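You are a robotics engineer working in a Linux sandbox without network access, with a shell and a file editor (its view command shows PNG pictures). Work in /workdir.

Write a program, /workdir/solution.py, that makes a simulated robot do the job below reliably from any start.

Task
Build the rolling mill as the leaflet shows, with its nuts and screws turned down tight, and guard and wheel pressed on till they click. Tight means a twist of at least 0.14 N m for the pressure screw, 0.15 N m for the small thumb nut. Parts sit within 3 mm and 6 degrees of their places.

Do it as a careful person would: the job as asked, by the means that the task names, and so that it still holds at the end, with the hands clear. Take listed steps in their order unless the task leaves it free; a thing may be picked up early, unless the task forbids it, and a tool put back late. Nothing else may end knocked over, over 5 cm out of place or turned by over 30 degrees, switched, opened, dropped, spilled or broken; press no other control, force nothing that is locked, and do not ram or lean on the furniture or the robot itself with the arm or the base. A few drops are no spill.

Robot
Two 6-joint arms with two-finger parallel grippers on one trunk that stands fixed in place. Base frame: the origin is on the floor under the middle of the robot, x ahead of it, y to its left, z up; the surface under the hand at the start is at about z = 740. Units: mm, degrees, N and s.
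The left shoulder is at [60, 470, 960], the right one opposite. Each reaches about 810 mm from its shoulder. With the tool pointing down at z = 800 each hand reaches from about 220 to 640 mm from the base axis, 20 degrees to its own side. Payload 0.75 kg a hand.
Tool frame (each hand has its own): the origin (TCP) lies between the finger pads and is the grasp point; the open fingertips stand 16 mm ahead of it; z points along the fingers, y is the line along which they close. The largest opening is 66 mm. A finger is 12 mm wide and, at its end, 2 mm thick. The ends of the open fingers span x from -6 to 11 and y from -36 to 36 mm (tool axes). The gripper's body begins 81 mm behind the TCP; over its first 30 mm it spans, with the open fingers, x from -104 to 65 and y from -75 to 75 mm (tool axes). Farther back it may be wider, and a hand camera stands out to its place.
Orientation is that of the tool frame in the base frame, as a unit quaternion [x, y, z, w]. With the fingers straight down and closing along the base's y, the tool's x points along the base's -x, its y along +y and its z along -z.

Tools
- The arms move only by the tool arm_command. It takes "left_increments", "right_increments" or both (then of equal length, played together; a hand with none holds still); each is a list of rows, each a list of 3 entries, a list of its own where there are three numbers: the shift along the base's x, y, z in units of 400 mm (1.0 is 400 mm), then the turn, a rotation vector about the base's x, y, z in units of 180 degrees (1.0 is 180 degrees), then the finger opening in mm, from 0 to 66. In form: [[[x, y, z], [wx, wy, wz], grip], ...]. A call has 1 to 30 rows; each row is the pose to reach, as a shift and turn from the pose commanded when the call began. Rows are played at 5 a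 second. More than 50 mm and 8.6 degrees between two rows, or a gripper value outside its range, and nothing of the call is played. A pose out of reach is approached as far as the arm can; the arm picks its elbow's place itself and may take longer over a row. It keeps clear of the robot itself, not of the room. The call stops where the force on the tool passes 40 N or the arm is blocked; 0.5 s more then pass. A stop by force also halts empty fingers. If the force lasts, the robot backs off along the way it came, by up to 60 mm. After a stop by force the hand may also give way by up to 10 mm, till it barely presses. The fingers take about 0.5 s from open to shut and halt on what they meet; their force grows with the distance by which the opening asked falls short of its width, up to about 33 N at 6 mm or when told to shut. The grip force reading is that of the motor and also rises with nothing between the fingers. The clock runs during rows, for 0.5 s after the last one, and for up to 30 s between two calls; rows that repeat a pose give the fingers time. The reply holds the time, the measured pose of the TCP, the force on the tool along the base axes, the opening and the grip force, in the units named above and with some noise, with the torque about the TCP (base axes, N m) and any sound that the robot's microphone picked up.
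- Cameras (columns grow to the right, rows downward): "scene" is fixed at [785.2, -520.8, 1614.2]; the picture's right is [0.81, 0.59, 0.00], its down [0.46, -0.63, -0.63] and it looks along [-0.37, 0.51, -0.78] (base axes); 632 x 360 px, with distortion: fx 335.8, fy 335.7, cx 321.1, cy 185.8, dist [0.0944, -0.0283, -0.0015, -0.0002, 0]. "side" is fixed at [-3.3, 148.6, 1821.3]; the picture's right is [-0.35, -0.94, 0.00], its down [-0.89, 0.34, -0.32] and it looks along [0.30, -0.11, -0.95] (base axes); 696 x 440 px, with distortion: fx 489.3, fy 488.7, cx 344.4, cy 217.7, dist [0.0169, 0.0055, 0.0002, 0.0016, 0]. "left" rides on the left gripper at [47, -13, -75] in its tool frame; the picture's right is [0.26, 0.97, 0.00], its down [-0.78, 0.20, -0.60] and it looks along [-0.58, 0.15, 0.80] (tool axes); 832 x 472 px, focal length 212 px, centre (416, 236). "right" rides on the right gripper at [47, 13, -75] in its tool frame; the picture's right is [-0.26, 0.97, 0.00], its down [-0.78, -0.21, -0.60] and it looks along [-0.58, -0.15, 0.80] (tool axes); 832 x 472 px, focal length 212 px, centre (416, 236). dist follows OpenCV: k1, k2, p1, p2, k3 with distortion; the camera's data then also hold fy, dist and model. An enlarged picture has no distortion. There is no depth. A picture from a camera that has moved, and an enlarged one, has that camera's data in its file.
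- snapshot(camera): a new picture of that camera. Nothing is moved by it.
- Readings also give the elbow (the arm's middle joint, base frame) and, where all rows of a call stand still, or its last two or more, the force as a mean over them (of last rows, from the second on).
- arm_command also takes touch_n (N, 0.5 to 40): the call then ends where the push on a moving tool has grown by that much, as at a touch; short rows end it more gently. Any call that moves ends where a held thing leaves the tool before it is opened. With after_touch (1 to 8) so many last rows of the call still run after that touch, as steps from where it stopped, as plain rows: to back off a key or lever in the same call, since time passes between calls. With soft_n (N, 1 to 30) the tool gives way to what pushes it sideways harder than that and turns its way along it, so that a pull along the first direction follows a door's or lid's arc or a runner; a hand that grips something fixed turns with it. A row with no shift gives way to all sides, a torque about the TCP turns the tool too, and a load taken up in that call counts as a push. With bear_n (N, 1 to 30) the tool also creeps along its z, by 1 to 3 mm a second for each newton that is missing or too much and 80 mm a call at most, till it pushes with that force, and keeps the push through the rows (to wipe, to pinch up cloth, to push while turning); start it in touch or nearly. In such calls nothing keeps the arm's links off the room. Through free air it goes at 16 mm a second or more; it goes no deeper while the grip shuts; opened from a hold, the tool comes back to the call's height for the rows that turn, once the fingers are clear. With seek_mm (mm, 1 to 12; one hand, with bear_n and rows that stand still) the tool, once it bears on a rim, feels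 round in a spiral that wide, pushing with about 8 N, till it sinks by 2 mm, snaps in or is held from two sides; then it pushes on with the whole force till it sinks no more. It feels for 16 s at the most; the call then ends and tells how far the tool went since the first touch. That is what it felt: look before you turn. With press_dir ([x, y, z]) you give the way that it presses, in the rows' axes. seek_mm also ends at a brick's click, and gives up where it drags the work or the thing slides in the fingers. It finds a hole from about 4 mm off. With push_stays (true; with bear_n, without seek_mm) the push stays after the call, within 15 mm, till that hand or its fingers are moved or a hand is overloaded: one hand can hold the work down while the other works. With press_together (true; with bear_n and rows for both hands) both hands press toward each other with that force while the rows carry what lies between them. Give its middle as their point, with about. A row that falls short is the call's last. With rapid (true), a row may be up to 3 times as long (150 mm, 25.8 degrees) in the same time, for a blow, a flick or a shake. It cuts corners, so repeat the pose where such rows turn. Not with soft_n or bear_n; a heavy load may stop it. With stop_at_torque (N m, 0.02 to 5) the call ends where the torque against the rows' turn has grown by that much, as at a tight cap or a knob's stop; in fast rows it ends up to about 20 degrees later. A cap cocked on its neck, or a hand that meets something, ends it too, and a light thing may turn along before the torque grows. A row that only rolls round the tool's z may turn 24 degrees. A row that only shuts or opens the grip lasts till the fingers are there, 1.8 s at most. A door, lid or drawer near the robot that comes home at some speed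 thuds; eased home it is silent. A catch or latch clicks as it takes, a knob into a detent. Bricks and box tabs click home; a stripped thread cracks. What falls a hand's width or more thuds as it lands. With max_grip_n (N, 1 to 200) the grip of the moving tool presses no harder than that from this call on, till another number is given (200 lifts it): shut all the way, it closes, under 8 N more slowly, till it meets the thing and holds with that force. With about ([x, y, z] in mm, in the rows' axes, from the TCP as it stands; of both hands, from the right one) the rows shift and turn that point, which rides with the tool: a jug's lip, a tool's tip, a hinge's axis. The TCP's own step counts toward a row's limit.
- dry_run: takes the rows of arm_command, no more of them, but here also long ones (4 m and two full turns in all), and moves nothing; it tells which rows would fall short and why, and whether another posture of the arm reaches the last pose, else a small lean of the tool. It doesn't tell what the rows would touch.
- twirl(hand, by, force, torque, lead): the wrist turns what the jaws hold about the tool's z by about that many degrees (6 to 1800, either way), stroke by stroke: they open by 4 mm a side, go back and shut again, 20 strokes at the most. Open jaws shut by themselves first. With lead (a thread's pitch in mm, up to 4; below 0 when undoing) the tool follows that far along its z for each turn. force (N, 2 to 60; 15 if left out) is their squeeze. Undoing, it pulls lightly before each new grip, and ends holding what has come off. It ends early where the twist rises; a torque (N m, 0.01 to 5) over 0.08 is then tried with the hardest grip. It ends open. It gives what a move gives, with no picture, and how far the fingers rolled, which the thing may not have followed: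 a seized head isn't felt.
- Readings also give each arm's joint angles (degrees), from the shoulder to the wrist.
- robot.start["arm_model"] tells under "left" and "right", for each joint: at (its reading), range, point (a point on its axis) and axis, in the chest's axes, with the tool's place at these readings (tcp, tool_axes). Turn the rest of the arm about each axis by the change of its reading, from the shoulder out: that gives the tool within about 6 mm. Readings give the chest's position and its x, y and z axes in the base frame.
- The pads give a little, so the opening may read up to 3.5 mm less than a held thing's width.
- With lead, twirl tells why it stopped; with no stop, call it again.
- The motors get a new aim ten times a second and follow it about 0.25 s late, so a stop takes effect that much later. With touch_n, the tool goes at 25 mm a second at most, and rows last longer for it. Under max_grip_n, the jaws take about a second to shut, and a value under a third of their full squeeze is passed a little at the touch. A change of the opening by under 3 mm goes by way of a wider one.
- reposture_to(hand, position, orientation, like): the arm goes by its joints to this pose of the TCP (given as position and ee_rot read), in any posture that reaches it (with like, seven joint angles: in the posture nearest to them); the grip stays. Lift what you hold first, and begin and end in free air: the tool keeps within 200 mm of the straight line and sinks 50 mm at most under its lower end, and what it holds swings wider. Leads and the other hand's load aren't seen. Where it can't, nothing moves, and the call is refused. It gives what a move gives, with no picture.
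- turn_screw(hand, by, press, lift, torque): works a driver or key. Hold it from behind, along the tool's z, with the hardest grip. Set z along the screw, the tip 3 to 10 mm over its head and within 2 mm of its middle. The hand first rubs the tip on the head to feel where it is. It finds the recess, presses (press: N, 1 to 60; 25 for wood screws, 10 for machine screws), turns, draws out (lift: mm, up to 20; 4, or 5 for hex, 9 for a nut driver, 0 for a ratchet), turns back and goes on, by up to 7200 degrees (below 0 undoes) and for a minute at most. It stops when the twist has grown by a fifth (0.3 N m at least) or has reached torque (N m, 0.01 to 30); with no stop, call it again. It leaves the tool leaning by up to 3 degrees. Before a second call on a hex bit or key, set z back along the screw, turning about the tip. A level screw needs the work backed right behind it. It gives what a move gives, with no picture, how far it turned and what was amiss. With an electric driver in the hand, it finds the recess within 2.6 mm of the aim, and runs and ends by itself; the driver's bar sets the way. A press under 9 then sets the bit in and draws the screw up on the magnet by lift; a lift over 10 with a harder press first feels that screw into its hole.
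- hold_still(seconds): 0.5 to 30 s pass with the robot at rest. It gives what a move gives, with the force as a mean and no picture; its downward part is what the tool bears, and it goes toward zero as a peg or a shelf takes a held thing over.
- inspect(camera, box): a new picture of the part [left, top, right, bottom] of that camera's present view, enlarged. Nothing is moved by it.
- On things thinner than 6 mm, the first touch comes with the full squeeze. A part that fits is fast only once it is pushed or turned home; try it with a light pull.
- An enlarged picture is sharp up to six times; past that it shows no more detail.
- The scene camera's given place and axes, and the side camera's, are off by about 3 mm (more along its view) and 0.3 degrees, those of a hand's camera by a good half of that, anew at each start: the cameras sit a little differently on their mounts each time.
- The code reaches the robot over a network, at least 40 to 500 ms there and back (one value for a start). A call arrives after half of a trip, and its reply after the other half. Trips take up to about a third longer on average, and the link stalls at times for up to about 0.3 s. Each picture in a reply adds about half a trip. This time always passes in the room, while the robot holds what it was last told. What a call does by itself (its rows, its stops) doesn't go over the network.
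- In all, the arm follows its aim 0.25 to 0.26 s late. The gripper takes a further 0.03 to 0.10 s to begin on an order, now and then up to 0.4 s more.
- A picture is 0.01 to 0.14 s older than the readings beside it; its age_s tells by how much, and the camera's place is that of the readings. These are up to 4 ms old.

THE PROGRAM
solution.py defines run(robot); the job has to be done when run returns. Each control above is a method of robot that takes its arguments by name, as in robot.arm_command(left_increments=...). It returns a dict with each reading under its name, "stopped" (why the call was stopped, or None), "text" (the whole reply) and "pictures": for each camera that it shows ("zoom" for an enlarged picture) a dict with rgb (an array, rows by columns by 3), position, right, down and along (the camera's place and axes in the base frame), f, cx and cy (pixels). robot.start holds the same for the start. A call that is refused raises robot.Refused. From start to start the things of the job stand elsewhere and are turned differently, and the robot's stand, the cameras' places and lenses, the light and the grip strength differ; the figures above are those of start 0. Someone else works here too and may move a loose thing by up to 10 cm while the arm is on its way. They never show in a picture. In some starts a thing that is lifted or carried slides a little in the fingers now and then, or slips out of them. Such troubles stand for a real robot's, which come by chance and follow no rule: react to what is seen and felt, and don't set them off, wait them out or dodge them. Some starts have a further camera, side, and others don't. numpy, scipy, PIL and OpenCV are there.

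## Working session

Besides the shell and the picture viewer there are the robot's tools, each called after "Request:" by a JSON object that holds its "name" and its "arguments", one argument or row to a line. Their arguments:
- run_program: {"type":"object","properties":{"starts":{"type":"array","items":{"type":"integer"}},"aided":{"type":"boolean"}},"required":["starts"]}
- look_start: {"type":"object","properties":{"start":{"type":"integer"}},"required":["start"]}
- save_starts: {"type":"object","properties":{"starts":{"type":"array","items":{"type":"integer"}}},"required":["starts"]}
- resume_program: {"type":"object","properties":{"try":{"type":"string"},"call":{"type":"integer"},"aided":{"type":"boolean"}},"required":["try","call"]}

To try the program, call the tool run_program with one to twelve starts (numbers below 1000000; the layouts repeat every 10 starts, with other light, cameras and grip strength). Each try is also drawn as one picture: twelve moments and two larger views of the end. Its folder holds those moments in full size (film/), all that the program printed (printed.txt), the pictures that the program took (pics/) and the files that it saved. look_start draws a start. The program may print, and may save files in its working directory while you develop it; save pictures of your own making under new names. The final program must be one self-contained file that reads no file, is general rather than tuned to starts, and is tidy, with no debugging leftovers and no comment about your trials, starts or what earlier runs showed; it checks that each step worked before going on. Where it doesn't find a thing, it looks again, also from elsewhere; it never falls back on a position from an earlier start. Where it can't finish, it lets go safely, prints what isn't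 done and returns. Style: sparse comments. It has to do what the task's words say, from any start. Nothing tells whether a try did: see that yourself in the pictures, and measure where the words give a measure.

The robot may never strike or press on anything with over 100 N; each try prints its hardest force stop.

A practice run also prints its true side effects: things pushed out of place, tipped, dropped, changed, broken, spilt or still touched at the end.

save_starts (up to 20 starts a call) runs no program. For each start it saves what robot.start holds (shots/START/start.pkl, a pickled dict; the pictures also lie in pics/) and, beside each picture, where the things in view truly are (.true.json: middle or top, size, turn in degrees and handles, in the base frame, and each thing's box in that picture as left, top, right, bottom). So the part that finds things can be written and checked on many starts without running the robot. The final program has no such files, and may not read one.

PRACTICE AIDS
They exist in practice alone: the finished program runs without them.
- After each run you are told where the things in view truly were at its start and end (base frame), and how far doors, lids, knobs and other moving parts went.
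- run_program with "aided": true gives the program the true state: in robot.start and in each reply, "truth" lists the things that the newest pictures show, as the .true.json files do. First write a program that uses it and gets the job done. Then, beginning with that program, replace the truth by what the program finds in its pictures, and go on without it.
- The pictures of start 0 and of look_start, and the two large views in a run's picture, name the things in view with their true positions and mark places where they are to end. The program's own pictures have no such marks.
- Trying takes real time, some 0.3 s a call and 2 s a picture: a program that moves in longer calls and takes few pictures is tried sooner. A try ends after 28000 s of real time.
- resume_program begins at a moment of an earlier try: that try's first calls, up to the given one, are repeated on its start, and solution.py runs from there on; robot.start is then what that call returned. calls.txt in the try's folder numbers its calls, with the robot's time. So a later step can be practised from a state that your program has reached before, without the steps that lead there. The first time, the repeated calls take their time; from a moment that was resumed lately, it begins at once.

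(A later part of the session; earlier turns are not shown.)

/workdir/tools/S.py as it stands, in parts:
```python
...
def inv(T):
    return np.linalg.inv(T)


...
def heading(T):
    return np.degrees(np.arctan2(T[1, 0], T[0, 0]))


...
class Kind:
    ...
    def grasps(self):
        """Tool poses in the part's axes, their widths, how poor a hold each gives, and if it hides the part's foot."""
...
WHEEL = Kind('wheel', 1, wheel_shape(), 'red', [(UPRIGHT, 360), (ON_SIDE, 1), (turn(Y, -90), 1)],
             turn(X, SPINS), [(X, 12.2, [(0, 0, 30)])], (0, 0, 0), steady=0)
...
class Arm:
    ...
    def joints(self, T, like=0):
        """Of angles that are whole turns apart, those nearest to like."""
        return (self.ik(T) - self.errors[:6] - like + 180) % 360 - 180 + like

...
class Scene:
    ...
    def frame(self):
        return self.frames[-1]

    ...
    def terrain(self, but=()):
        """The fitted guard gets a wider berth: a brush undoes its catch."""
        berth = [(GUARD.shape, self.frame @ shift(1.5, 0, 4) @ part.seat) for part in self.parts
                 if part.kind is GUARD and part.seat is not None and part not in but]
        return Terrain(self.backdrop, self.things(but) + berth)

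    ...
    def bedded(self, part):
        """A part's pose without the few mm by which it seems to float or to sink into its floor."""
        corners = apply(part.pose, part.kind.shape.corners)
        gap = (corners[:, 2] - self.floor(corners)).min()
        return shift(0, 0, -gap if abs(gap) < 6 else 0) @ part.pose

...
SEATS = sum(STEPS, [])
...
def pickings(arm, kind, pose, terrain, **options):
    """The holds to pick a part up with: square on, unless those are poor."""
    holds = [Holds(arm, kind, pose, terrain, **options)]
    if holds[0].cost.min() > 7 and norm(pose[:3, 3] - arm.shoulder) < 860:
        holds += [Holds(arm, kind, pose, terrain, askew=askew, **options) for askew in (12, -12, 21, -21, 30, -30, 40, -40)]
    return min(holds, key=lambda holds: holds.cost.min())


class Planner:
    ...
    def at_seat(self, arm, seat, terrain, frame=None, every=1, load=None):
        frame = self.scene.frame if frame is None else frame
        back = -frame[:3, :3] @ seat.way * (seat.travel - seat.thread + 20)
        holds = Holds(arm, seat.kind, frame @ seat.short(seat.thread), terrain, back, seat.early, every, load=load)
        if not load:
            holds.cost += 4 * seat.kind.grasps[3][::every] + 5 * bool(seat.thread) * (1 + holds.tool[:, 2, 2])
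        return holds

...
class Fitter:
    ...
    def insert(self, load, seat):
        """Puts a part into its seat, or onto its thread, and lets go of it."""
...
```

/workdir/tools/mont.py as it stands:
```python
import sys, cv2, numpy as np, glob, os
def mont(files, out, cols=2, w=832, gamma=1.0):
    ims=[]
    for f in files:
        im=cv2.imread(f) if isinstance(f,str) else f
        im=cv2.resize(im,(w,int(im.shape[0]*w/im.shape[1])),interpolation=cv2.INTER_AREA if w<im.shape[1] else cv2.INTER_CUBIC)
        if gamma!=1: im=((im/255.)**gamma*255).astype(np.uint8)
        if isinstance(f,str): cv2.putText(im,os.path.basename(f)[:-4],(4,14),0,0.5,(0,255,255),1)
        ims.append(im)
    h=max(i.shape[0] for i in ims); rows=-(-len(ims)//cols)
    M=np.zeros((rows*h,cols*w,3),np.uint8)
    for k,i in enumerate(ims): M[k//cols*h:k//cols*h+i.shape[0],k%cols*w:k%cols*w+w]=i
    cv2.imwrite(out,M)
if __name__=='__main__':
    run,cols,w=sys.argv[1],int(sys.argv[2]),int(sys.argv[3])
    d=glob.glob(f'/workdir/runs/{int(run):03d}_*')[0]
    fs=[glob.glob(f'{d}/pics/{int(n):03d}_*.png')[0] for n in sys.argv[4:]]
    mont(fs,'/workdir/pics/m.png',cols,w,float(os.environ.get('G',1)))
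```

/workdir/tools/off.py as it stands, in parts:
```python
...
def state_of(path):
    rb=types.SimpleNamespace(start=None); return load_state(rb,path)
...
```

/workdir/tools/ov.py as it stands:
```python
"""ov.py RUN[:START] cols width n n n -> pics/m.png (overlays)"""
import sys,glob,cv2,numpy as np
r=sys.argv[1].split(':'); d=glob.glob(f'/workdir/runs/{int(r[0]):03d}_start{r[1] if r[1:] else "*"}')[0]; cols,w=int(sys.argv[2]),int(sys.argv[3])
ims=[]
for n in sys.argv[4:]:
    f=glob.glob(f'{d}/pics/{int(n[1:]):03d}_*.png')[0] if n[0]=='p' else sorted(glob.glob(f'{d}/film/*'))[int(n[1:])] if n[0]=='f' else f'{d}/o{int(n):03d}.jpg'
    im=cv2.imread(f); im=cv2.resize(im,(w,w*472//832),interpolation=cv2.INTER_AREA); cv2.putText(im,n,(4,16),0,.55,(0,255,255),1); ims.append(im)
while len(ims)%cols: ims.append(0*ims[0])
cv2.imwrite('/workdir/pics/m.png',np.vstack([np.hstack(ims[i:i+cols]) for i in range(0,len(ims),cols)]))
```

```bash
cd /workdir; ls runs | tail -n 5; diff -r src old/src_044 && echo same; for s in 61 64 65 66; do echo "== $s"; tools/T 44 $s | cut -c1-150; done
```

```text
043_start69
044_start61
044_start64
044_start65
044_start66
same
== 61
145:haul 63.80 stay [350.68] (([44.26]), ([363., 0.]), -108, ['feed table', 'pressure screw'], [[[0.8, 0.0, -0.6], [-45.5, 31.0, 6
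208:STOP right 335.40 row 3 : the force on the tool passed its limit at 40 N (the readings are from after the stop) [-0.6 -0.8 -0.
209:STOP left 335.40 row 3 : the force on the tool passed its limit at 40 N (the readings are from after the stop) [ 2.7 -2.7 -1.7
211:STOP right 336.80 row 3 : the force on the tool passed its limit at 40 N (the readings are from after the stop) [-16.5 -23.7 3
212:STOP left 336.80 row 3 : the force on the tool passed its limit at 40 N (the readings are from after the stop) [-6.7 -1.8 -0.2
214:STOP right 338.20 row 4 : the force on the tool passed its limit at 40 N (the readings are from after the stop) [-14.8 -19.2 2
215:STOP left 338.20 row 4 : the force on the tool passed its limit at 40 N (the readings are from after the stop) [-9.1 2. -0.3]
217:STOP right 339.80 row 4 : the force on the tool passed its limit at 40 N (the readings are from after the stop) [-12.6 -15.9 2
218:STOP left 339.80 row 4 : the force on the tool passed its limit at 40 N (the readings are from after the stop) [-12.5 3.1 -0.2
220:STOP right 341.30 row 4 : the force on the tool passed its limit at 40 N (the readings are from after the stop) [-10.9 -12.3 4
221:STOP left 341.30 row 4 : the force on the tool passed its limit at 40 N (the readings are from after the stop) [-17.1 5.6 2.4]
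227:haul 33.90 stay [47.9] None
<262:0@414> <296:1@458> <346:2@514> <386:3@569> <450:4@667> <497:5@727> <530:6@782> <564:7@834> <601:8@894> <638:9@950> 659:TROUBLE something is in th
670:TROUBLE something is in the way of putting the guard down
723:SOUND 1096.40 heard: snap
<726:10@1102> <771:11@1160> <830:12@1252> <883:13@1441> <932:14@1621> <985:15@1818> <1064:16@2044> <1134:17@2221> 1166:TROUBLE the frame is not where 
<1190:18@2395> 1218:SOUND 2444.40 heard: snap
<1221:19@2452> 
== 64
124:haul 85.43 stay [499.53] (([37.79]), ([374., -77.]), -115, ['pressure screw', 'double bearing', 'nut', 'nut'], [[[0.9, 0.0, -0
242:haul 23.67 stay [37.67] None
256:STOP left 423.80 row 7 : the held thing left the tool [ 6. -6.1 0.4]
257:TROUBLE the half bearing is not in the fingers
258:lost half bearing [588.1 127.16 792.32]
<317:0@489> <356:1@536> <402:2@598> <439:3@650> <477:4@704> <514:5@753> 545:TROUBLE the half bearing cannot be fitted as it is held
570:SOUND 854.20 heard: thud
571:STOP left 854.20 row 11 : the held thing left the tool [ 6.7 -3. 1.2]
572:TROUBLE the left arm met something on its way
573:lost half bearing [394.96 285.96 945.89]
<642:6@942> <698:7@1028> <743:8@1095> <786:9@1149> 852:SOUND 1251.60 heard: snap
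<855:10@1257> <902:11@1304> <942:12@1349> <994:13@1483> <1043:14@1630> <1096:15@1773> <1161:16@1922> <1213:17@2064> <1278:18@2217> 1305:SOUND 2262.70 
<1308:19@2268> 
== 65
182:haul 86.89 stay [224.6] (([43.42]), ([363., 0.]), 98, ['half bearing'], [[[0.0, -0.6, -0.8], [45.5, 31.0, 62.0]], [[0.8, 0.0, 
202:STOP right 199.30 row 1 : the force on the tool passed its limit at 40 N (the readings are from after the stop) [ 0.4 1.1 -0.6
204:TROUBLE the fingers have missed the half bearing
208:haul 86.89 stay [224.6] (([43.42]), ([363., 0.]), 98, ['half bearing'], [[[0.0, -0.6, -0.8], [45.5, 31.0, 62.0]], [[0.8, 0.0, 
258:haul 29.57 stay [43.57] None
<302:0@351> <339:1@392> <391:2@448> <426:3@491> <481:4@574> 493:STOP left 597.40 row 8 : the held thing left the tool [ 2.5 -0.5 1.4]
494:TROUBLE the short roller is not in the fingers
495:lost short roller [521.04 273.88 829.8 ]
<588:5@685> <623:6@726> <657:7@771> <697:8@819> 734:STOP right 879.60 row 7 : the held thing left the tool [-4.9 2.1 -0.7]
735:TROUBLE the feed table is not in the fingers
736:lost feed table [ 495.08 -496.26 810.95]
<817:9@970> 836:TROUBLE the hand met something by the guard
897:SOUND 1055.80 heard: snap
<900:10@1062> <946:11@1111> 965:TROUBLE the fingers have missed the yoke
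970:lost yoke [ 402.93 -114.57 751.39]
971:TROUBLE the yoke is not where it was
<1013:12@1189> <1066:13@1325> <1117:14@1463> <1176:15@1603> <1229:16@1735> <1285:17@1884> <1336:18@2009> 1371:SOUND 2059.00 heard: snap
<1374:19@2064> 
== 66
146:haul 56.57 stay [151.56] (([39.76]), ([352., 0.]), 99, ['double bearing'], [[[-0.8, 0.0, -0.6], [45.5, -31.0, 78.0]], [[0.0, -
189:haul 27.10 stay [41.1] None
<232:0@317> <295:1@413> <344:2@469> <379:3@518> <417:4@568> <484:5@657> <521:6@706> 540:TROUBLE the half bearing cannot be fitted as it is held
<615:7@842> <647:8@884> <686:9@923> 730:SOUND 977.80 heard: snap
<733:10@983> <779:11@1029> <829:12@1081> <900:13@1245> <958:14@1422> 960:lost nut [ 410.17 -510.96 753.14]
961:TROUBLE the nut is not where it was
1070:STOP right 1554.70 row 6 : the held thing left the tool [6.2 9.1 2.6]
1072:TROUBLE the nut is not in the fingers
1073:lost nut [329.74 -53.68 894.33]
1096:lost nut [ 514.11 -105.07 757.06]
1097:lost nut [ 480.94 -112.01 757.08]
<1141:15@1719> <1216:16@1901> <1265:17@2038> <1338:18@2198> 1393:TROUBLE the wheel cannot be fitted as it is held
1394:TROUBLE the wheel cannot be fitted as it is held
1395:TROUBLE the wheel cannot be fitted as it is held
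1396:TROUBLE the wheel cannot be fitted as it is held
1397:TROUBLE the wheel cannot be fitted as it is held
1398:TROUBLE the wheel cannot be fitted as it is held
1399:TROUBLE the wheel cannot be fitted as it is held
1400:TROUBLE the wheel cannot be fitted as it is held
1401:FAILED 19 wheel the wheel cannot be fitted as it is held
```

```bash
cd /workdir && G='creep\|righted\|home\|spot\|rec ' W=210 tools/P 44 66 1338 1410; echo; G='creep\|righted\|home\|spot\|rec ' W=210 tools/P 44 66 521 560;  echo; G='creep\|righted\|home\|spot\|rec ' W=210 tools/P 44 64 514 575
```

```text
DONE 18 pressure screw 2198.50
route wheel 7.39 right seat 2198.50
 examine wheel 0.72 [0.72 0.98 0. 1.] [0.13 -4.17 -0.03 0.43 -0.08 -1.54]
 [o212]pick right wheel [567.22 -401.76 792.81] cost 0.00 5.07 2.32 tilt 17.04 open 24.20 12.20 askew 0 lead 102.91
 gap 11.40 [-3. 0.6 3.9]
 held wheel 0.70 0.82 [-1.33 0.13 0.77 -0.46 0.08 0.38] 11.40 [33.75 -0.03 48.63]
 [o213] frame 0.59 0.21 [0.35 -0.18 0.16 -1.76 1.44 1.37]
 [o214] [o215] engage wheel (0, 0) depth 9 early 0.00
 held wheel 0.77 0.89 [4.56 0.04 -3.07 -0.82 -4.17 1.04] 11.40 [32.86 -4.19 49.57]
 [o216] within wheel in 1.67 short 13.33 < 10 aside 0.50 [-3.31 12.92 0.39] [4.3 17.3 -7.9] False
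 within wheel in 1.67 short 13.33 < 13 aside 0.50 [-3.31 12.92 0.39] [4.3 17.3 -7.9] False
 within wheel in 1.67 short 13.33 < 10 aside 0.50 [-3.31 12.92 0.39] [4.3 17.3 -7.9] False
 held wheel 0.74 0.96 [-1.73 0.48 2.01 -4.15 2.02 2.46] 11.40 [28.76 -2.17 52.06]
 [o217] held wheel 0.72 0.95 [-0.55 -0.38 0.16 0.02 0.35 0.21] 11.40 [28.79 -1.82 52.28]
 [o218] frame 0.64 0.21 [0.36 -0.5 0.27 -1.53 1.41 0.93]
 [o219] [o220] engage wheel (0, 0) depth 9 early 0.00
 held wheel 0.77 1.00 [4.5 -0.09 -2.46 -0.66 -3.98 0.84] 11.70 [28.08 -5.79 53.02]
 [o221] within wheel in 2.38 short 12.62 < 10 aside 1.40 [-3.05 12.24 1.43] [5.9 19. -8.2] False
 within wheel in 2.38 short 12.62 < 13 aside 1.40 [-3.05 12.24 1.43] [5.9 19. -8.2] False
 held wheel 0.78 1.00 [1.92 -8.84 -1.13 -1.09 -1.56 0.51] 11.70 [26.99 -7.34 53.48]
 [o222] within wheel in 2.11 short 12.89 < 10 aside 2.51 [-3.83 12.34 2.37] [6.3 16.6 -7.7] False
 held wheel 0.73 1.00 [-3.78 -1.16 2.64 -5.73 3.1 3.36] 11.40 [21.32 -4.25 56.92]
 [o223]TROUBLE the wheel cannot be fitted as it is held
TROUBLE the wheel cannot be fitted as it is held
TROUBLE the wheel cannot be fitted as it is held
TROUBLE the wheel cannot be fitted as it is held
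TROUBLE the wheel cannot be fitted as it is held
TROUBLE the wheel cannot be fitted as it is held
TROUBLE the wheel cannot be fitted as it is held
TROUBLE the wheel cannot be fitted as it is held
FAILED 19 wheel the wheel cannot be fitted as it is held
SAVED failed19 clock 2300.20 call 1488
 held wheel 0.70 1.00 [-1.76 -7.32 -0.84 -0.87 1.21 0.49] 11.40 [20.44 -3.04 57.44]
 [o224]set down wheel [-0.14 -0.23 0.05 0.88 0.09 -0.79] [4.8 0.4 7.3]
 examine wheel 0.68 [0.69 0.98 0. 1.] [-0.18 4.93 0.09 -2.65 -0.54 0.88]
 [o225]
DONE 6 half bearing 706.00
route half bearing 4.87 left seat 706.00
 settle [-0.14 -0.39 -0.16 -0.23 1.02 -3.64] [0.26 0.17 0.06 -0.99 2.03 -4.33] 721.50
 examine half bearing 0.79 [0.82 0.93 0. 1.] [-0.41 0.37 -0.23 -3.32 -0.14 -8.45]
 [o075]pick left half bearing [403.94 130.75 754.36] cost 0.56 1.61 2.71 tilt 40.32 open 37.00 25 askew 0 lead 26.97
 gap 24.70 [-8.7 4.6 4.4]
 held half bearing 0.85 0.87 [-0.66 179.85 1.28 -0.16 -1.1 -1.98] 24.70 [8.69 -1.42 29.96]
 [o076]TROUBLE the half bearing cannot be fitted as it is held
 held half bearing 0.90 0.87 [0.3 0.41 -0.09 -0.12 0.02 0.09] 24.70 [8.62 -1.42 30.09]
 [o077]set down half bearing [0.06 0.36 -0.18 -1.12 0.75 -1.43] [-12.2 7.4 4.2]
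 examine half bearing 0.79 [0.87 0.83 0. 1.] [0.11 -0.66 0.29 -0.6 -1.69 0.17]
 [o078]route half bearing 13.23 left [314. 150. 761.] 768.80
 examine half bearing 0.77 [0.78 0.97 0. 1.] [-0.03 0.3 -0.27 0.1 -0.49 -2.25]
 [o079]pick left half bearing [448.2 64.61 757.53] cost 0.11 0.63 0.05 tilt 9.88 open 37.00 25 askew 0 lead 60.57

DONE 5 short roller 753.50
route half bearing 4.65 left seat 753.50
 examine half bearing 0.83 [0.84 0.99 0. 1.] [-5.15 -0.85 -0.87 -4.54 -0.44 0.22]
 [o070] examine half bearing 0.73 [0.88 0.99 0. 0.7] [-5.51 -1.57 -0.41 -3.88 -0.69 1.12]
 [o071]pick left half bearing [461.94 292.01 754.55] cost 0.02 1.57 2.73 tilt 29.37 open 37.00 25 askew 0 lead 53.19
 gap 24.40 [19.2 -4.6 -1.]
 held half bearing 0.84 0.76 [-0.13 -0.29 -0.64 -0.93 0.24 -0.4] 24.40 [18.23 0.18 16.63]
 [o072] frame 0.82 0.44 [-0.01 -0.1 -0.15 -0.06 1.2 -0.3]
 [o073] [o074] engage half bearing (0, 0) depth 9 early 6.00
 within half bearing in 3.24 short 17.76 < 14.40 aside 2.15 [1.09 -1.83 17.76] [1.4 -7.3 8.5] False
 within half bearing in 9.64 short 11.36 < 14.40 aside 2.61 [-2.63 0.12 11.36] [0.7 -8.4 8.3] False
 held half bearing 0.87 0.70 [-0.51 10.42 0.25 1.4 0.56 -1.43] 24.40 [18.31 0.69 14.58]
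 [o075] held half bearing 0.82 0.76 [-0.15 -0.53 0.18 0.07 -0.18 -0.36] 24.40 [18.46 0.5 14.25]
 [o076]TROUBLE the half bearing cannot be fitted as it is held
 held half bearing 0.89 0.76 [-0.04 -0.34 0.14 -0.15 0.11 0.26] 24.40 [18.35 0.61 14.53]
 [o077]set down half bearing [-0.25 0.07 0.02 0.55 -0.82 -2.16] [-7.5 5.9 3.6]
 examine half bearing 0.34 [0.79 0.19 0. 1.] [-1.22 1.61 0.18 -0.82 -1.19 -1.39]
 [o078]route half bearing 5.86 left seat 827.60
 examine half bearing 0.90 [0.91 0.99 0. 1.] [-0.41 0.36 -0. -0.35 -0.32 0.3]
 [o079]pick left half bearing [389.51 294.44 756.12] cost 1.57 1.61 2.70 tilt 39.91 open 37.00 25 askew 0 lead 61.58
 gap 24.40 [11.4 -3.5 -1.]
SOUND 854.20 heard: thud
STOP left 854.20 stopped in row 11 (left hand): the held thing left the tool; the commanded pose is now the measured one [6.7 -3. 1.2]
TROUBLE the left arm met something on its way
lost half bearing [394.96 285.96 945.89]
 settle [-0.84 -0.97 -0.17 -1.44 -0.02 10.98] [-0.59 -1.34 -0.15 -0.33 0.79 10.72] 857.20
```

```bash
cd /workdir && python3 tools/ov.py 44:66 3 426 213 214 215 216 218 220 221 223 225; grep -h -A12 "pick .* wheel" runs/04[2-4]_start*/log.txt | grep "pick\| frame \|within wheel" | cut -c1-130 | awk '/pick/{n=0} n++<3'
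```

```text
pick right wheel [ 567.71 -310.97 794.31] cost 0.00 2.79 0.18 tilt 4.90 open 24.20 12.20 askew 0 lead 82.17
 frame 0.72 0.22 [ 0.22 0.17 -0.31 -1.34 -0.48 0.32]
pick right wheel [ 566.84 -300.68 796.15] cost 0.00 3.41 0.88 tilt 0.41 open 24.20 12.20 askew 0 lead 102.02
 frame 0.72 0.17 [-0.16 0.12 -0.26 -0.32 0.7 0.72]
pick right wheel [ 617.1 -258.65 794.85] cost 0.84 2.51 1.94 tilt 31.40 open 24.20 12.20 askew 0 lead 101.63
 frame 0.59 0.21 [-0.02 0.01 0.01 0.36 0.48 1.82]
pick right wheel [ 574.44 -302.73 798.04] cost 1.02 2.60 3.77 tilt 34.50 open 24.20 12.20 askew 0 lead 91.37
 frame 0.70 0.24 [-0.12 0.17 -0.05 -0.09 -0.84 -0.78]
pick right wheel [ 566.51 -308.09 794.3 ] cost 0.00 2.88 2.41 tilt 0.33 open 24.20 12.20 askew 0 lead 86.94
 frame 0.74 0.20 [ 0.13 0.06 0. 1.11 -0.1 -0.19]
pick right wheel [ 616.87 -356.98 796.26] cost 1.32 2.96 1.52 tilt 21.92 open 24.20 12.20 askew 0 lead 53.11
 frame 0.77 0.26 [-0.03 -0.94 -0.08 0.49 -1.02 -0.37]
pick right wheel [ 520.63 -253.92 797.51] cost 0.00 3.03 0.90 tilt 9.18 open 24.20 12.20 askew 0 lead 52.25
 frame 0.75 0.18 [-0.17 -0.08 0.07 0.52 -0.68 0.44]
pick right wheel [ 616.06 -257.88 795.74] cost 0.83 2.51 1.96 tilt 31.50 open 24.20 12.20 askew 0 lead 99.70
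 frame 0.62 0.21 [-0.05 0.03 -0.01 0.07 0.21 1.79]
pick right wheel [ 566.5 -311.07 794.16] cost 0.00 2.62 0.32 tilt 4.77 open 24.20 12.20 askew 0 lead 71.19
 frame 0.63 0.18 [-0.24 0.27 0.06 -0.06 1.36 0.52]
pick right wheel [ 571.32 -401.09 796.84] cost 0.00 2.55 0.20 tilt 21.09 open 24.20 12.20 askew 0 lead 95.91
 frame 0.73 0.18 [-0.09 0.19 -0.02 1.14 0.2 -0.64]
pick right wheel [ 515.28 -357.14 795.18] cost 1.16 2.79 2.50 tilt 21.44 open 24.20 12.20 askew 0 lead 85.82
pick right wheel [ 567.22 -401.76 792.81] cost 0.00 5.07 2.32 tilt 17.04 open 24.20 12.20 askew 0 lead 102.91
 frame 0.59 0.21 [ 0.35 -0.18 0.16 -1.76 1.44 1.37]
```

View /workdir/pics/m.png

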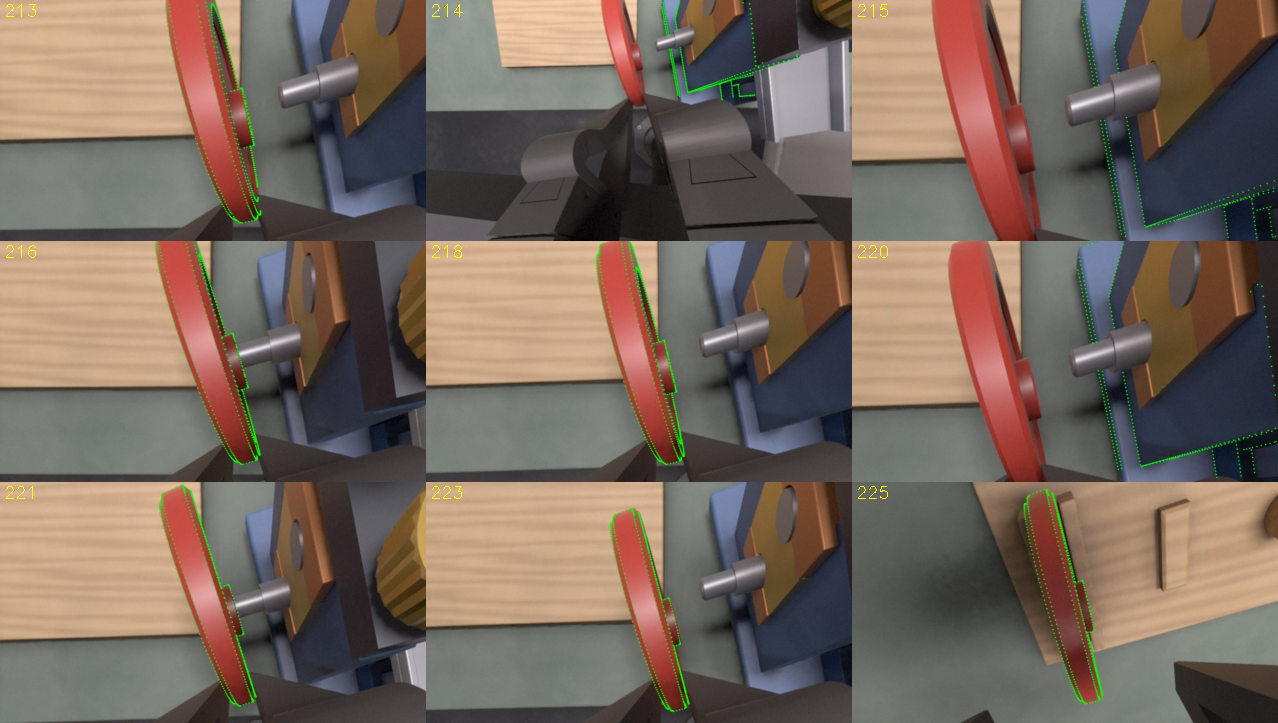

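```bash
cd /workdir && cat > /tmp/t.py <<'EOF'
import sys; sys.path.insert(0,'/workdir/tools')
from off import *
np.set_printoptions(precision=1,suppress=True,linewidth=200)
f=state_of('/workdir/runs/044_start66/end.pkl'); sc=f.scene
p=next(p for p in sc.parts if p.kind is WHEEL); seat=SEATS[19]; terrain=sc.terrain([p])
for a in sc.arms: a.mishaps.clear()
H=inv(WHEEL.grasps[0])[:,:3,3]; print(len(H),sc.frame[:2,3],heading(sc.frame),p.middle)
for arm in sc.arms:
    a=pickings(arm,WHEEL,sc.bedded(p),terrain); b=f.planner.at_seat(arm,seat,terrain); tot=a.cost+b.cost+WHEEL.grasps[2]
    print(arm.name,a.cost.min(),b.cost.min())
    for k in np.argsort(tot)[:10]: print('  ',H[k],'poor',WHEEL.grasps[2][k].round(1),'pick',a.cost[k].round(1),'seat',b.cost[k].round(1),b.tool[k][:3,2],b.opening[k],arm.joints(b.tool[k]))
arm=sc.arms[1]; b=f.planner.at_seat(arm,seat,terrain); a=pickings(arm,WHEEL,sc.bedded(p),terrain)
print('good ones'); 
for k in np.argsort(WHEEL.grasps[2])[:14]: print('  ',H[k],WHEEL.grasps[2][k].round(1),a.cost[k].round(1),b.cost[k].round(1))
EOF
python3 /tmp/t.py; for d in runs/04[2-4]_start*; do echo $d $(grep -h "pick .* wheel" $d/log.txt | sed 's/.*cost//' | cut -c1-16 | tr '\n' ' ') $(grep -h "held wheel" $d/log.txt | head -1 | sed 's/.*\[//') $(grep -h "within wheel\|snapped" $d/log.txt | sed -n 's/.*wheel in \([-0-9.]*\).*/\1/p' | tr '\n' ' '); done
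```

```text
290 [352.8  -1.8] 102.5853521478128 [ 565.7 -402.4  792.9]
left inf 0.2279791668273742
   [-26.   0.  48.] poor 5.1 pick inf seat inf [-1.  -0.2  0. ] 0.0 [ 32.5  90.5  11.4  81.2 131.6  71.9]
   [34.  0. 48.] poor 5.1 pick inf seat inf [-1.  -0.2  0. ] 0.0 [  32.5   89.8   11.4   81.8  131.8 -107.1]
   [-26.   0.  46.] poor 3.4 pick inf seat inf [-1.  -0.2  0. ] 0.0 [ 32.6  90.5  11.4  81.2 131.5  71.9]
   [34.  0. 46.] poor 3.4 pick inf seat inf [-1.  -0.2  0. ] 0.0 [  32.6   89.8   11.4   81.8  131.6 -107.1]
   [-26.   0.  42.] poor 2.6 pick inf seat inf [-1.  -0.2  0. ] 0.0 [ 32.9  90.6  11.4  81.3 131.2  71.9]
   [34.  0. 42.] poor 2.6 pick inf seat inf [-1.  -0.2  0. ] 0.0 [  32.9   89.8   11.4   81.9  131.4 -107.1]
   [-26.   0.  36.] poor 2.4 pick inf seat inf [-1.  -0.2  0. ] 0.0 [ 33.3  90.6  11.4  81.3 130.8  71.9]
   [34.  0. 36.] poor 2.4 pick inf seat inf [-1.  -0.2  0. ] 0.0 [  33.3   89.9   11.4   82.   131.  -107.1]
   [-25.5   0.   48.8] poor 5.4 pick inf seat inf [-1.  -0.2  0.2] 0.0 [ 32.4  94.3  11.4  90.9 133.8  76. ]
   [33.5  0.  48.8] poor 5.4 pick inf seat inf [-1.  -0.2  0.2] 0.0 [  32.3   93.6   11.4   91.6  133.9 -103. ]
right 0.0003584399469654691 1.8128155074049874
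   [34.  0. 48.] poor 5.1 pick 0.0 seat 2.3 [ 0.5  0.1 -0.9] 20.2 [  73.2   45.8   68.6  -26.1   56.9 -100.6]
   [34.  0. 46.] poor 3.4 pick 0.0 seat 4.4 [ 0.5  0.1 -0.9] 20.2 [  73.1   46.1   68.5  -26.2   56.8 -100.6]
   [30.  0. 49.] poor 3.5 pick 0.0 seat 4.6 [ 0.5  0.1 -0.9] 17.2 [  72.9   45.8   68.   -25.9   57.3 -101.3]
   [30.  0. 51.] poor 5.1 pick 0.0 seat 4.6 [ 0.5  0.1 -0.9] 17.2 [  73.    45.6   68.2  -25.9   57.4 -101.3]
   [34.  0. 42.] poor 2.6 pick 0.0 seat 7.4 [ 0.5  0.1 -0.9] 17.2 [  72.9   46.6   68.2  -26.2   56.5 -100.7]
   [-19.    0.   51.3] poor 4.5 pick 2.1 seat 3.9 [ 0.6  0.1 -0.8] 20.2 [ 75.4  45.7  72.7 -40.3  54.6  91.5]
   [-25.5   0.   48.8] poor 5.4 pick 3.7 seat 1.8 [ 0.6  0.1 -0.8] 20.2 [ 74.2  45.8  70.6 -33.1  55.4  85.1]
   [-25.5   0.   44.8] poor 3.0 pick 3.8 seat 4.3 [ 0.6  0.1 -0.8] 17.2 [ 74.   46.3  70.3 -33.2  55.1  85.1]
   [-1.2  0.  51.5] poor 2.6 pick 1.6 seat 7.0 [ 0.7  0.2 -0.6] 17.2 [ 77.2  46.5  75.3 -54.5  55.3 103.4]
   [-1.2  0.  53.5] poor 2.9 pick 1.6 seat 6.9 [ 0.7  0.2 -0.6] 17.2 [ 77.3  46.3  75.5 -54.4  55.5 103.5]
good ones
   [33.5  0.  34.8] 2.4 3.6 inf
   [-25.5  -0.   34.8] 2.4 0.0 inf
   [-25.5   0.   34.8] 2.4 3.8 inf
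   [33.5  0.  34.8] 2.4 0.0 inf
   [34.  0. 36.] 2.4 2.3 inf
   [-26.  -0.  36.] 2.4 0.0 inf
   [34.  0. 36.] 2.4 0.0 inf
   [-26.   0.  36.] 2.4 1.7 inf
   [-25.5  -0.   35.2] 2.4 0.0 inf
   [33.5  0.  35.2] 2.4 1.7 inf
   [-25.5   0.   35.2] 2.4 2.1 inf
   [33.5  0.  35.2] 2.4 0.0 inf
   [32.2  0.  33.7] 2.4 1.7 inf
   [-24.2  -0.   33.7] 2.4 0.0 inf
runs/042_start51 0.00 2.79 0.18 32.36 -0.5 44.99] 7.86 7.86
runs/042_start58 0.00 3.41 0.88 -26.89 0.13 42.42] 5.63 5.63
runs/042_start59 0.84 2.51 1.94 -19.24 -1.54 44.48] 7.45 7.45
runs/042_start60 1.02 2.60 3.77 -23.51 -0.81 42.93] 6.27 6.27
runs/043_start62 0.00 2.88 2.41 -25.56 0.24 41.67] 3.82 3.82 8.87
runs/043_start63 1.32 2.96 1.52 -15.76 -0.06 52.25] 3.86 3.86 7.78
runs/043_start67 0.00 3.03 0.90 -23.62 -0.75 47.09] 8.58 8.58
runs/043_start69 0.83 2.51 1.96 -17.93 -1.16 46.05] 4.25 4.25 4.20 2.08 2.08 2.08 4.12 4.12 4.17 2.36 2.36 2.36 3.51 3.51 3.40 3.24 3.24 3.44 3.81 3.81 7.90
runs/044_start61 0.00 2.62 0.32 34.11 -0.42 39.5 ] 9.66 9.66
runs/044_start64 0.00 2.55 0.20 34.93 0.21 40.94] 7.15 7.15
runs/044_start65 1.16 2.79 2.50 -23.65 -1.6 45.8 ] 7.94 7.94
runs/044_start66 0.00 5.07 2.32 33.75 -0.03 48.63] 1.67 1.67 1.67 2.38 2.38 2.11
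```

```bash
cd /workdir && G='creep\|righted\|home\|spot\|rec ' W=150 tools/P 43 69 1393 1540 | sed 's/\[o[0-9]*\] *//g' | grep -v "press \|< 13"; sed -n 1,116p src/55_haul.py
```

```text
DONE 18 pressure screw 2797.90
route wheel 5.26 right seat 2690.00
 examine wheel 0.77 [0.78 0.98 0. 1.] [-0.04 2.23 0.02 -0.61 -1.71 1.38]
 pick right wheel [616.06 -257.88 795.74] cost 0.83 2.51 1.96 tilt 31.50 open 24.20 12.20 askew 0 lead 99.70
 gap 11.60 [-16.4 -8.3 1.3]
 held wheel 0.72 1.00 [0.91 -0.53 0.73 0.32 -1.29 1.01] 11.60 [-17.93 -1.16 46.05]
 frame 0.62 0.21 [-0.05 0.03 -0.01 0.07 0.21 1.79]
 engage wheel (0, 0) depth 9 early 0.00
 held wheel 0.74 0.90 [-0.98 9.83 -0.61 0.59 0.85 0.31] 11.60 [-17.32 -0.31 46.34]
 within wheel in 4.25 short 10.75 < 10 aside 0.78 [-7.18 8. -0.71] [6.2 25.5 -11.9] False
 held wheel 0.74 0.76 [-1.8 2.6 -0.77 1.35 1.38 0.98] 11.60 [-15.96 1.07 47.28]
 within wheel in 4.20 short 10.80 < 10 aside 1.10 [-7.72 7.61 -0.51] [3.5 11.4 -9.6] False
 held wheel 0.75 0.76 [-0.04 0.77 -0.03 0.19 0.02 0.05] 11.60 [-15.76 1.1 47.32]
 settle [-1.09 0.53 -0.01 -0.42 -2.56 -5.54] [-0.07 0.56 -0.43 -0.07 -1.54 -4.13] 2870.10
 held wheel 0.75 0.76 [0.09 0.21 0.01 0.03 -0.05 0.03] 11.60 [-15.73 1.05 47.36]
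 frame 0.65 0.24 [0.02 0.45 -0.05 -0.06 0.29 2.28]
 engage wheel (0, 0) depth 9 early 0.00
 held wheel 0.75 0.75 [-0.23 1.03 -0.16 0.11 0.22 0.03] 11.60 [-15.62 1.27 47.38]
 within wheel in 2.08 short 12.92 < 10 aside 4.59 [-11.07 7.54 2.92] [4.6 26. -8.7] False
 within wheel in 2.08 short 12.92 < 10 aside 4.59 [-11.07 7.54 2.92] [4.6 26. -8.7] False
 held wheel 0.74 0.74 [-0.09 0.19 -0.07 0.08 0.06 0.07] 11.60 [-15.54 1.33 47.45]
 frame 0.64 0.24 [-0.14 0.22 0.18 -0.03 0.13 1.73]
 engage wheel (1.2, 0) depth 9 early 0.00
 held wheel 0.74 0.75 [0.09 0.17 0.07 0.14 -0.06 0.01] 11.60 [-15.4 1.27 47.47]
 within wheel in 4.12 short 10.88 < 10 aside 0.42 [-7.37 8.02 0.11] [5.7 26.5 -11.3] False
 held wheel 0.74 0.75 [-0.45 0.02 0.03 1.66 0.29 0.87] 11.60 [-13.74 1.56 48.33]
 within wheel in 4.17 short 10.83 < 10 aside 1.05 [-7.64 7.72 0.66] [-1.2 -1.8 -6.9] False
 settle [0.1 -0.92 0.37 0.97 0.78 2.66] [-0.42 0.42 0.2 -1.56 -0.66 -5.48] 2918.20
 held wheel 0.76 0.78 [0.47 0.11 0.26 1.33 -0.41 0.81] 11.60 [-12.42 1.15 49.15]
 frame 0.65 0.24 [-0. 0.37 -0.02 0.13 0.13 2.15]
 engage wheel (-1.2, 0) depth 9 early 0.00
 held wheel 0.74 0.73 [-1.5 0.36 -1.24 0.59 1.38 0.28] 11.90 [-11.8 2.53 49.4]
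 within wheel in 2.36 short 12.64 < 10 aside 4.13 [-11.3 7. -0.35] [1.6 8.4 -8.7] False
 within wheel in 2.36 short 12.64 < 10 aside 4.13 [-11.3 7. -0.35] [1.6 8.4 -8.7] False
 held wheel 0.76 0.82 [1.95 1.27 1.4 3.91 -1.7 1.48] 11.60 [-7.92 0.83 50.92]
 frame 0.66 0.25 [-0.06 0.11 -0.14 0.67 0.23 1.84]
 engage wheel (0, 1) depth 9 early 0.00
 held wheel 0.75 0.81 [-0.34 0.34 -0.06 0.34 0.27 0.11] 11.60 [-7.58 1.1 51.03]
 within wheel in 3.51 short 11.49 < 10 aside 1.69 [-8.44 7.9 0.99] [3.6 16.4 -10.7] False
 held wheel 0.73 0.82 [-0.83 2.27 0.03 5.45 0.57 1.46] 11.60 [-2.13 1.68 52.47]
 within wheel in 3.40 short 11.60 < 10 aside 2.09 [-8.88 7.69 0.98] [4.7 21.6 -10.4] False
 held wheel 0.75 0.85 [1.03 0.45 0.27 0.84 -0.76 -0.] 11.60 [-1.3 0.91 52.5]
 held wheel 0.76 0.86 [0.25 0.28 0.07 0.13 -0.19 -0.01] 11.60 [-1.17 0.72 52.49]
 frame 0.65 0.23 [0.01 0.39 -0.07 0.28 0.03 2.3]
 engage wheel (0, -1) depth 9 early 0.00
 held wheel 0.75 0.85 [-0.39 0.1 -0.04 0.29 0.3 0.03] 11.60 [-0.88 1.02 52.52]
 within wheel in 3.24 short 11.76 < 10 aside 1.55 [-8.09 8.55 1.45] [6.5 26. -12.] False
 held wheel 0.74 0.84 [-1.1 1.23 -0.09 2.59 0.8 0.42] 11.60 [1.71 1.82 52.91]
 within wheel in 3.44 short 11.56 < 10 aside 2.19 [-9.08 7.46 0.59] [1.6 7.5 -7.4] False
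 held wheel 0.74 0.89 [1.58 1.01 0.24 1.64 -1.16 0.23] 11.60 [3.35 0.67 53.18]
 frame 0.66 0.24 [-0.09 0.09 -0.15 0.88 0.09 1.73]
 engage wheel (2.2, 0) depth 9 early 0.00
 held wheel 0.75 0.90 [0.2 0.49 -0.01 0.19 -0.14 -0.06] 11.60 [3.54 0.53 53.12]
 within wheel in 3.81 short 11.19 < 10 aside 0.53 [-6.81 8.9 -0.11] [5.4 20.1 -11.7] False
 held wheel 0.71 0.95 [0.66 0.73 0.13 4.22 -0.46 -0.11] 11.60 [7.76 0.07 53.03]
 within wheel in 7.90 short 7.10 < 10 aside 0.71 [-4.58 5.42 -0.71] [4.1 17.4 -10.] False
SOUND 3028.20 heard: snap
 snapped True [0.74 -0.05 1.47 1.95 -1.98 3.82] [8.1 27.1 -12.6]
DONE 19 wheel 3034.20

    def frame_cost(self, frames, reserve):
        """How awkward the work is with the frame at each of these poses."""
        def least(tools, back, prices, heavy=False):
            tools, raised = frames[:, None] @ tools, frames[:, None] @ shift(back) @ tools
            return np.min([np.minimum((arm.strain(tools, reserve, heavy) + arm.strain(raised, reserve, heavy)) / 2,
                                      np.maximum(norm(arm.wrist(tools), axis=2) / 8 - 30, 40)) + price
                           for arm, price in zip(self.scene.arms, prices)], (0, 2))

        footing = sample(self.scene.inland, apply(frames, FRAME_FEET))
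        cost = 5 * (footing < 10).sum(1) + 25 * (footing == 0).sum(1) + least(SEATS[-1].pose @ PUSHES[WHEEL][::3], 30 * X, (0, 0))
        for seat in SEATS:
            tools, poor = seat_tools(seat)
            places = [part.middle for part in self.scene.parts if part.kind is seat.kind] or [np.zeros(3)]
            afar = [np.mean(norm(places - arm.shoulder, axis=1) > 700) for arm in self.scene.arms]
            handover = 60 if seat.kind in (LONG, SHORT, WHEEL) else TRANSFER / 2
            prices = [poor + handover * share for share in afar]
            cost += least(tools, -seat.way * (seat.travel + 20), prices, seat.kind.heavy)
            if seat.thread:
                cost += least(seat.pose @ wind_grips(seat.kind)[::12], (seat.entry + 20) * Z, (0, 0))
        return cost

    def haul(self, gain):
        """The move of the frame that makes the work easiest, or None if none gains that much."""
        scene, (grips, apart) = self.scene, frame_grips()
        loose = [part for part in scene.parts if part.seat is None and part.kind not in (LONG, SHORT, WHEEL)]
        fixed, touched = scene.terrain(loose + [FRAME]), Bystanders(loose)
        start = np.r_[scene.frame[:2, 3], heading(scene.frame)]
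        moves = np.mgrid[330:531:11, -110:133:11, -45:46:9].reshape(3, -1).T - start * (1, 1, 0)
        x, y, yaw = (start + moves * np.linspace(0, 1, 7)[:, None, None]).T
        paths = shift(np.dstack([x, y, np.full(x.shape, TABLE)])) @ turn(Z, yaw)
        rims = apply(paths[:, 1:].astype('f4'), FRAME_RIM).reshape(len(paths), -1, 3)
        clear = (fixed.height(rims, 9) < TABLE + 1).all(1) & (sample(scene.inland, paths[:, -1, :3, 3]) > 44)
        paths, rims, grazed = paths[clear], rims[clear], touched(rims[clear])
        effort = self.frame_cost(paths[:, -1], 8) + norm(moves[clear] / (60, 60, 12), axis=1)
        bound, hand = effort + TRANSFER * touched.count(grazed), hand_points(44)[::3].astype('f4')
        best = self.frame_cost(scene.frame[None], 4)[0] - gain, None
        for k in np.argsort(bound)[:400]:
            if bound[k] > best[0]:
                break
            tools = paths[k] @ grips[:, None]
            hands = apply(tools.astype('f4'), hand).reshape(len(grips), -1, 3)
            walled = np.where((fixed.height(hands, 7) + 6 < hands[..., 2]).all(1), 0, np.inf)
            left, right = (2 * arm.strain(tools).max(1) + walled for arm in scene.arms)
            near = touched(hands)
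            near = near[:, None] | near | grazed[k]
            total = apart + left[:, None] + right + TRANSFER * touched.count(near) + effort[k]
            pair = np.unravel_index(total.argmin(), total.shape)
            if total[pair] < best[0]:
                best = total[pair], Haul(grips[list(pair)], paths[k, -1], np.concatenate([rims[k], *hands[list(pair)]]),
                                         touched.named(near[pair]))
                log('   ', total[pair], apart[pair], left[pair[0]], right[pair[1]])  # DEV
        log('haul', best[0], 'stay', self.frame_cost(scene.frame[None], 4), best[1] and (self.frame_cost(best[1].end[None], 4), best[1].end[:2, 3], round(heading(best[1].end)), [p.kind.name for p in best[1].in_way], best[1].grips[:, :3, 2:].round(1).transpose(0, 2, 1).tolist()))  # DEV
        return best[1]


@functools.lru_cache
def seat_tools(seat):
    """A few unlike tool poses on the frame that put a part into its seat, and how poor each is."""
    kind, frame = seat.kind, shift(450, 0, TABLE)
    before = [(other.kind.shape, frame @ other.pose) for other in SEATS[:SEATS.index(seat)]]
    terrain = Terrain(np.full(CELLS.shape[:2], TABLE, 'f4'), [(FRAME, frame)] + before)
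    grasps, widths, poor, blind = kind.grasps
    tools = seat.short(seat.thread + seat.early) @ kind.twins[:, None] @ grasps
    cost = np.where(tools[..., 2, 2] < -0.1, poor + 4 * blind + np.maximum(tools[..., 2, 2] + 0.6, 0) * 6, np.inf)
    for width in np.unique(widths):
        able = (cost < np.inf) & (widths == width)
        cost[able] += crowding(terrain, frame @ tools[able], width, LEEWAYS[:3])[0]
    tools, cost, chosen = tools[cost < np.inf], cost[cost < np.inf], []
    while len(chosen) < 30 and cost.min() < np.inf:
        chosen.append((tools[cost.argmin()], cost.min()))
        cost[norm(apply(tools - chosen[-1][0], (25, 0, -HAND)), axis=1) < 35] = np.inf
    return [np.array(column) for column in zip(*chosen)]


FRAME_RIM = np.concatenate([grid((-88, 64), (y, y), (0, 0), 12) for y in (-76, 76)]
                           + [grid((x, x), 76, (0, 0), 12) for x in (-88, 64)]).astype('f4')
FRAME_FEET = grid((-80, 56), 68, (0, 0), 200)
Haul = collections.namedtuple('Haul', 'grips end swept in_way')


@functools.lru_cache
def frame_grips():
    """Tool poses on the frame that take a post low down from outside, and the cost of crowding each pair of them."""
    grips = []
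    for a, b, (tilt, z), spin in itertools.product(SIGNS, SIGNS, ((38, 62), (50, 62), (62, 62), (52, 78), (64, 78)), HALF_TURNS):
        post = shift(a * 45.5, b * 31, z)
        grips += [post @ turn(Y, a * tilt) @ DOWN @ spin, post @ turn(X, -b * tilt) @ DOWN @ turn(Z, 90) @ spin]
    grips = np.array([T for T in grips if FRAME.distance(apply(T, hand_points(44))).min() > 1.5])
    hands = apply(grips, hand_points(44)[::2])
    gaps = np.array([KDTree(hand).query(hands, distance_upper_bound=60)[0].min(1) for hand in hands])
    high = (grips[:, 2, 3] - 62) / 4
    return grips, np.where(gaps > 24, np.maximum(48 - gaps, 0) / 2, np.inf) + high + high[:, None]


class Bystanders:
    """Tells, as bits, which of some parts each set of points comes too near."""

    def __init__(self, parts):
        self.parts, self.bits = parts, 1 << np.arange(len(parts))
        self.chart, self.taller = np.zeros(CELLS.shape[:2], int), np.zeros(400, int)
        for part, bit in zip(parts, self.bits):
            corners, cells = apply(part.pose, part.kind.shape.corners), np.zeros(self.chart.shape, 'u1')
            footprint(cells, corners, 1, CELL)
            self.chart[grown(cells, 4) > 0] |= bit
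            self.taller[:int(corners[:, 2].max() - TABLE) + 12] |= bit

    def __call__(self, points):
        heights = np.clip(points[..., 2] - TABLE, 0, 399).astype(int)
        return np.bitwise_or.reduce(sample(self.chart, points) & self.taller[heights], 1)

    def count(self, bits):
        return (np.expand_dims(bits, -1) & self.bits > 0).sum(-1)

    def named(self, bits):
        return list(itertools.compress(self.parts, bits & self.bits))
```

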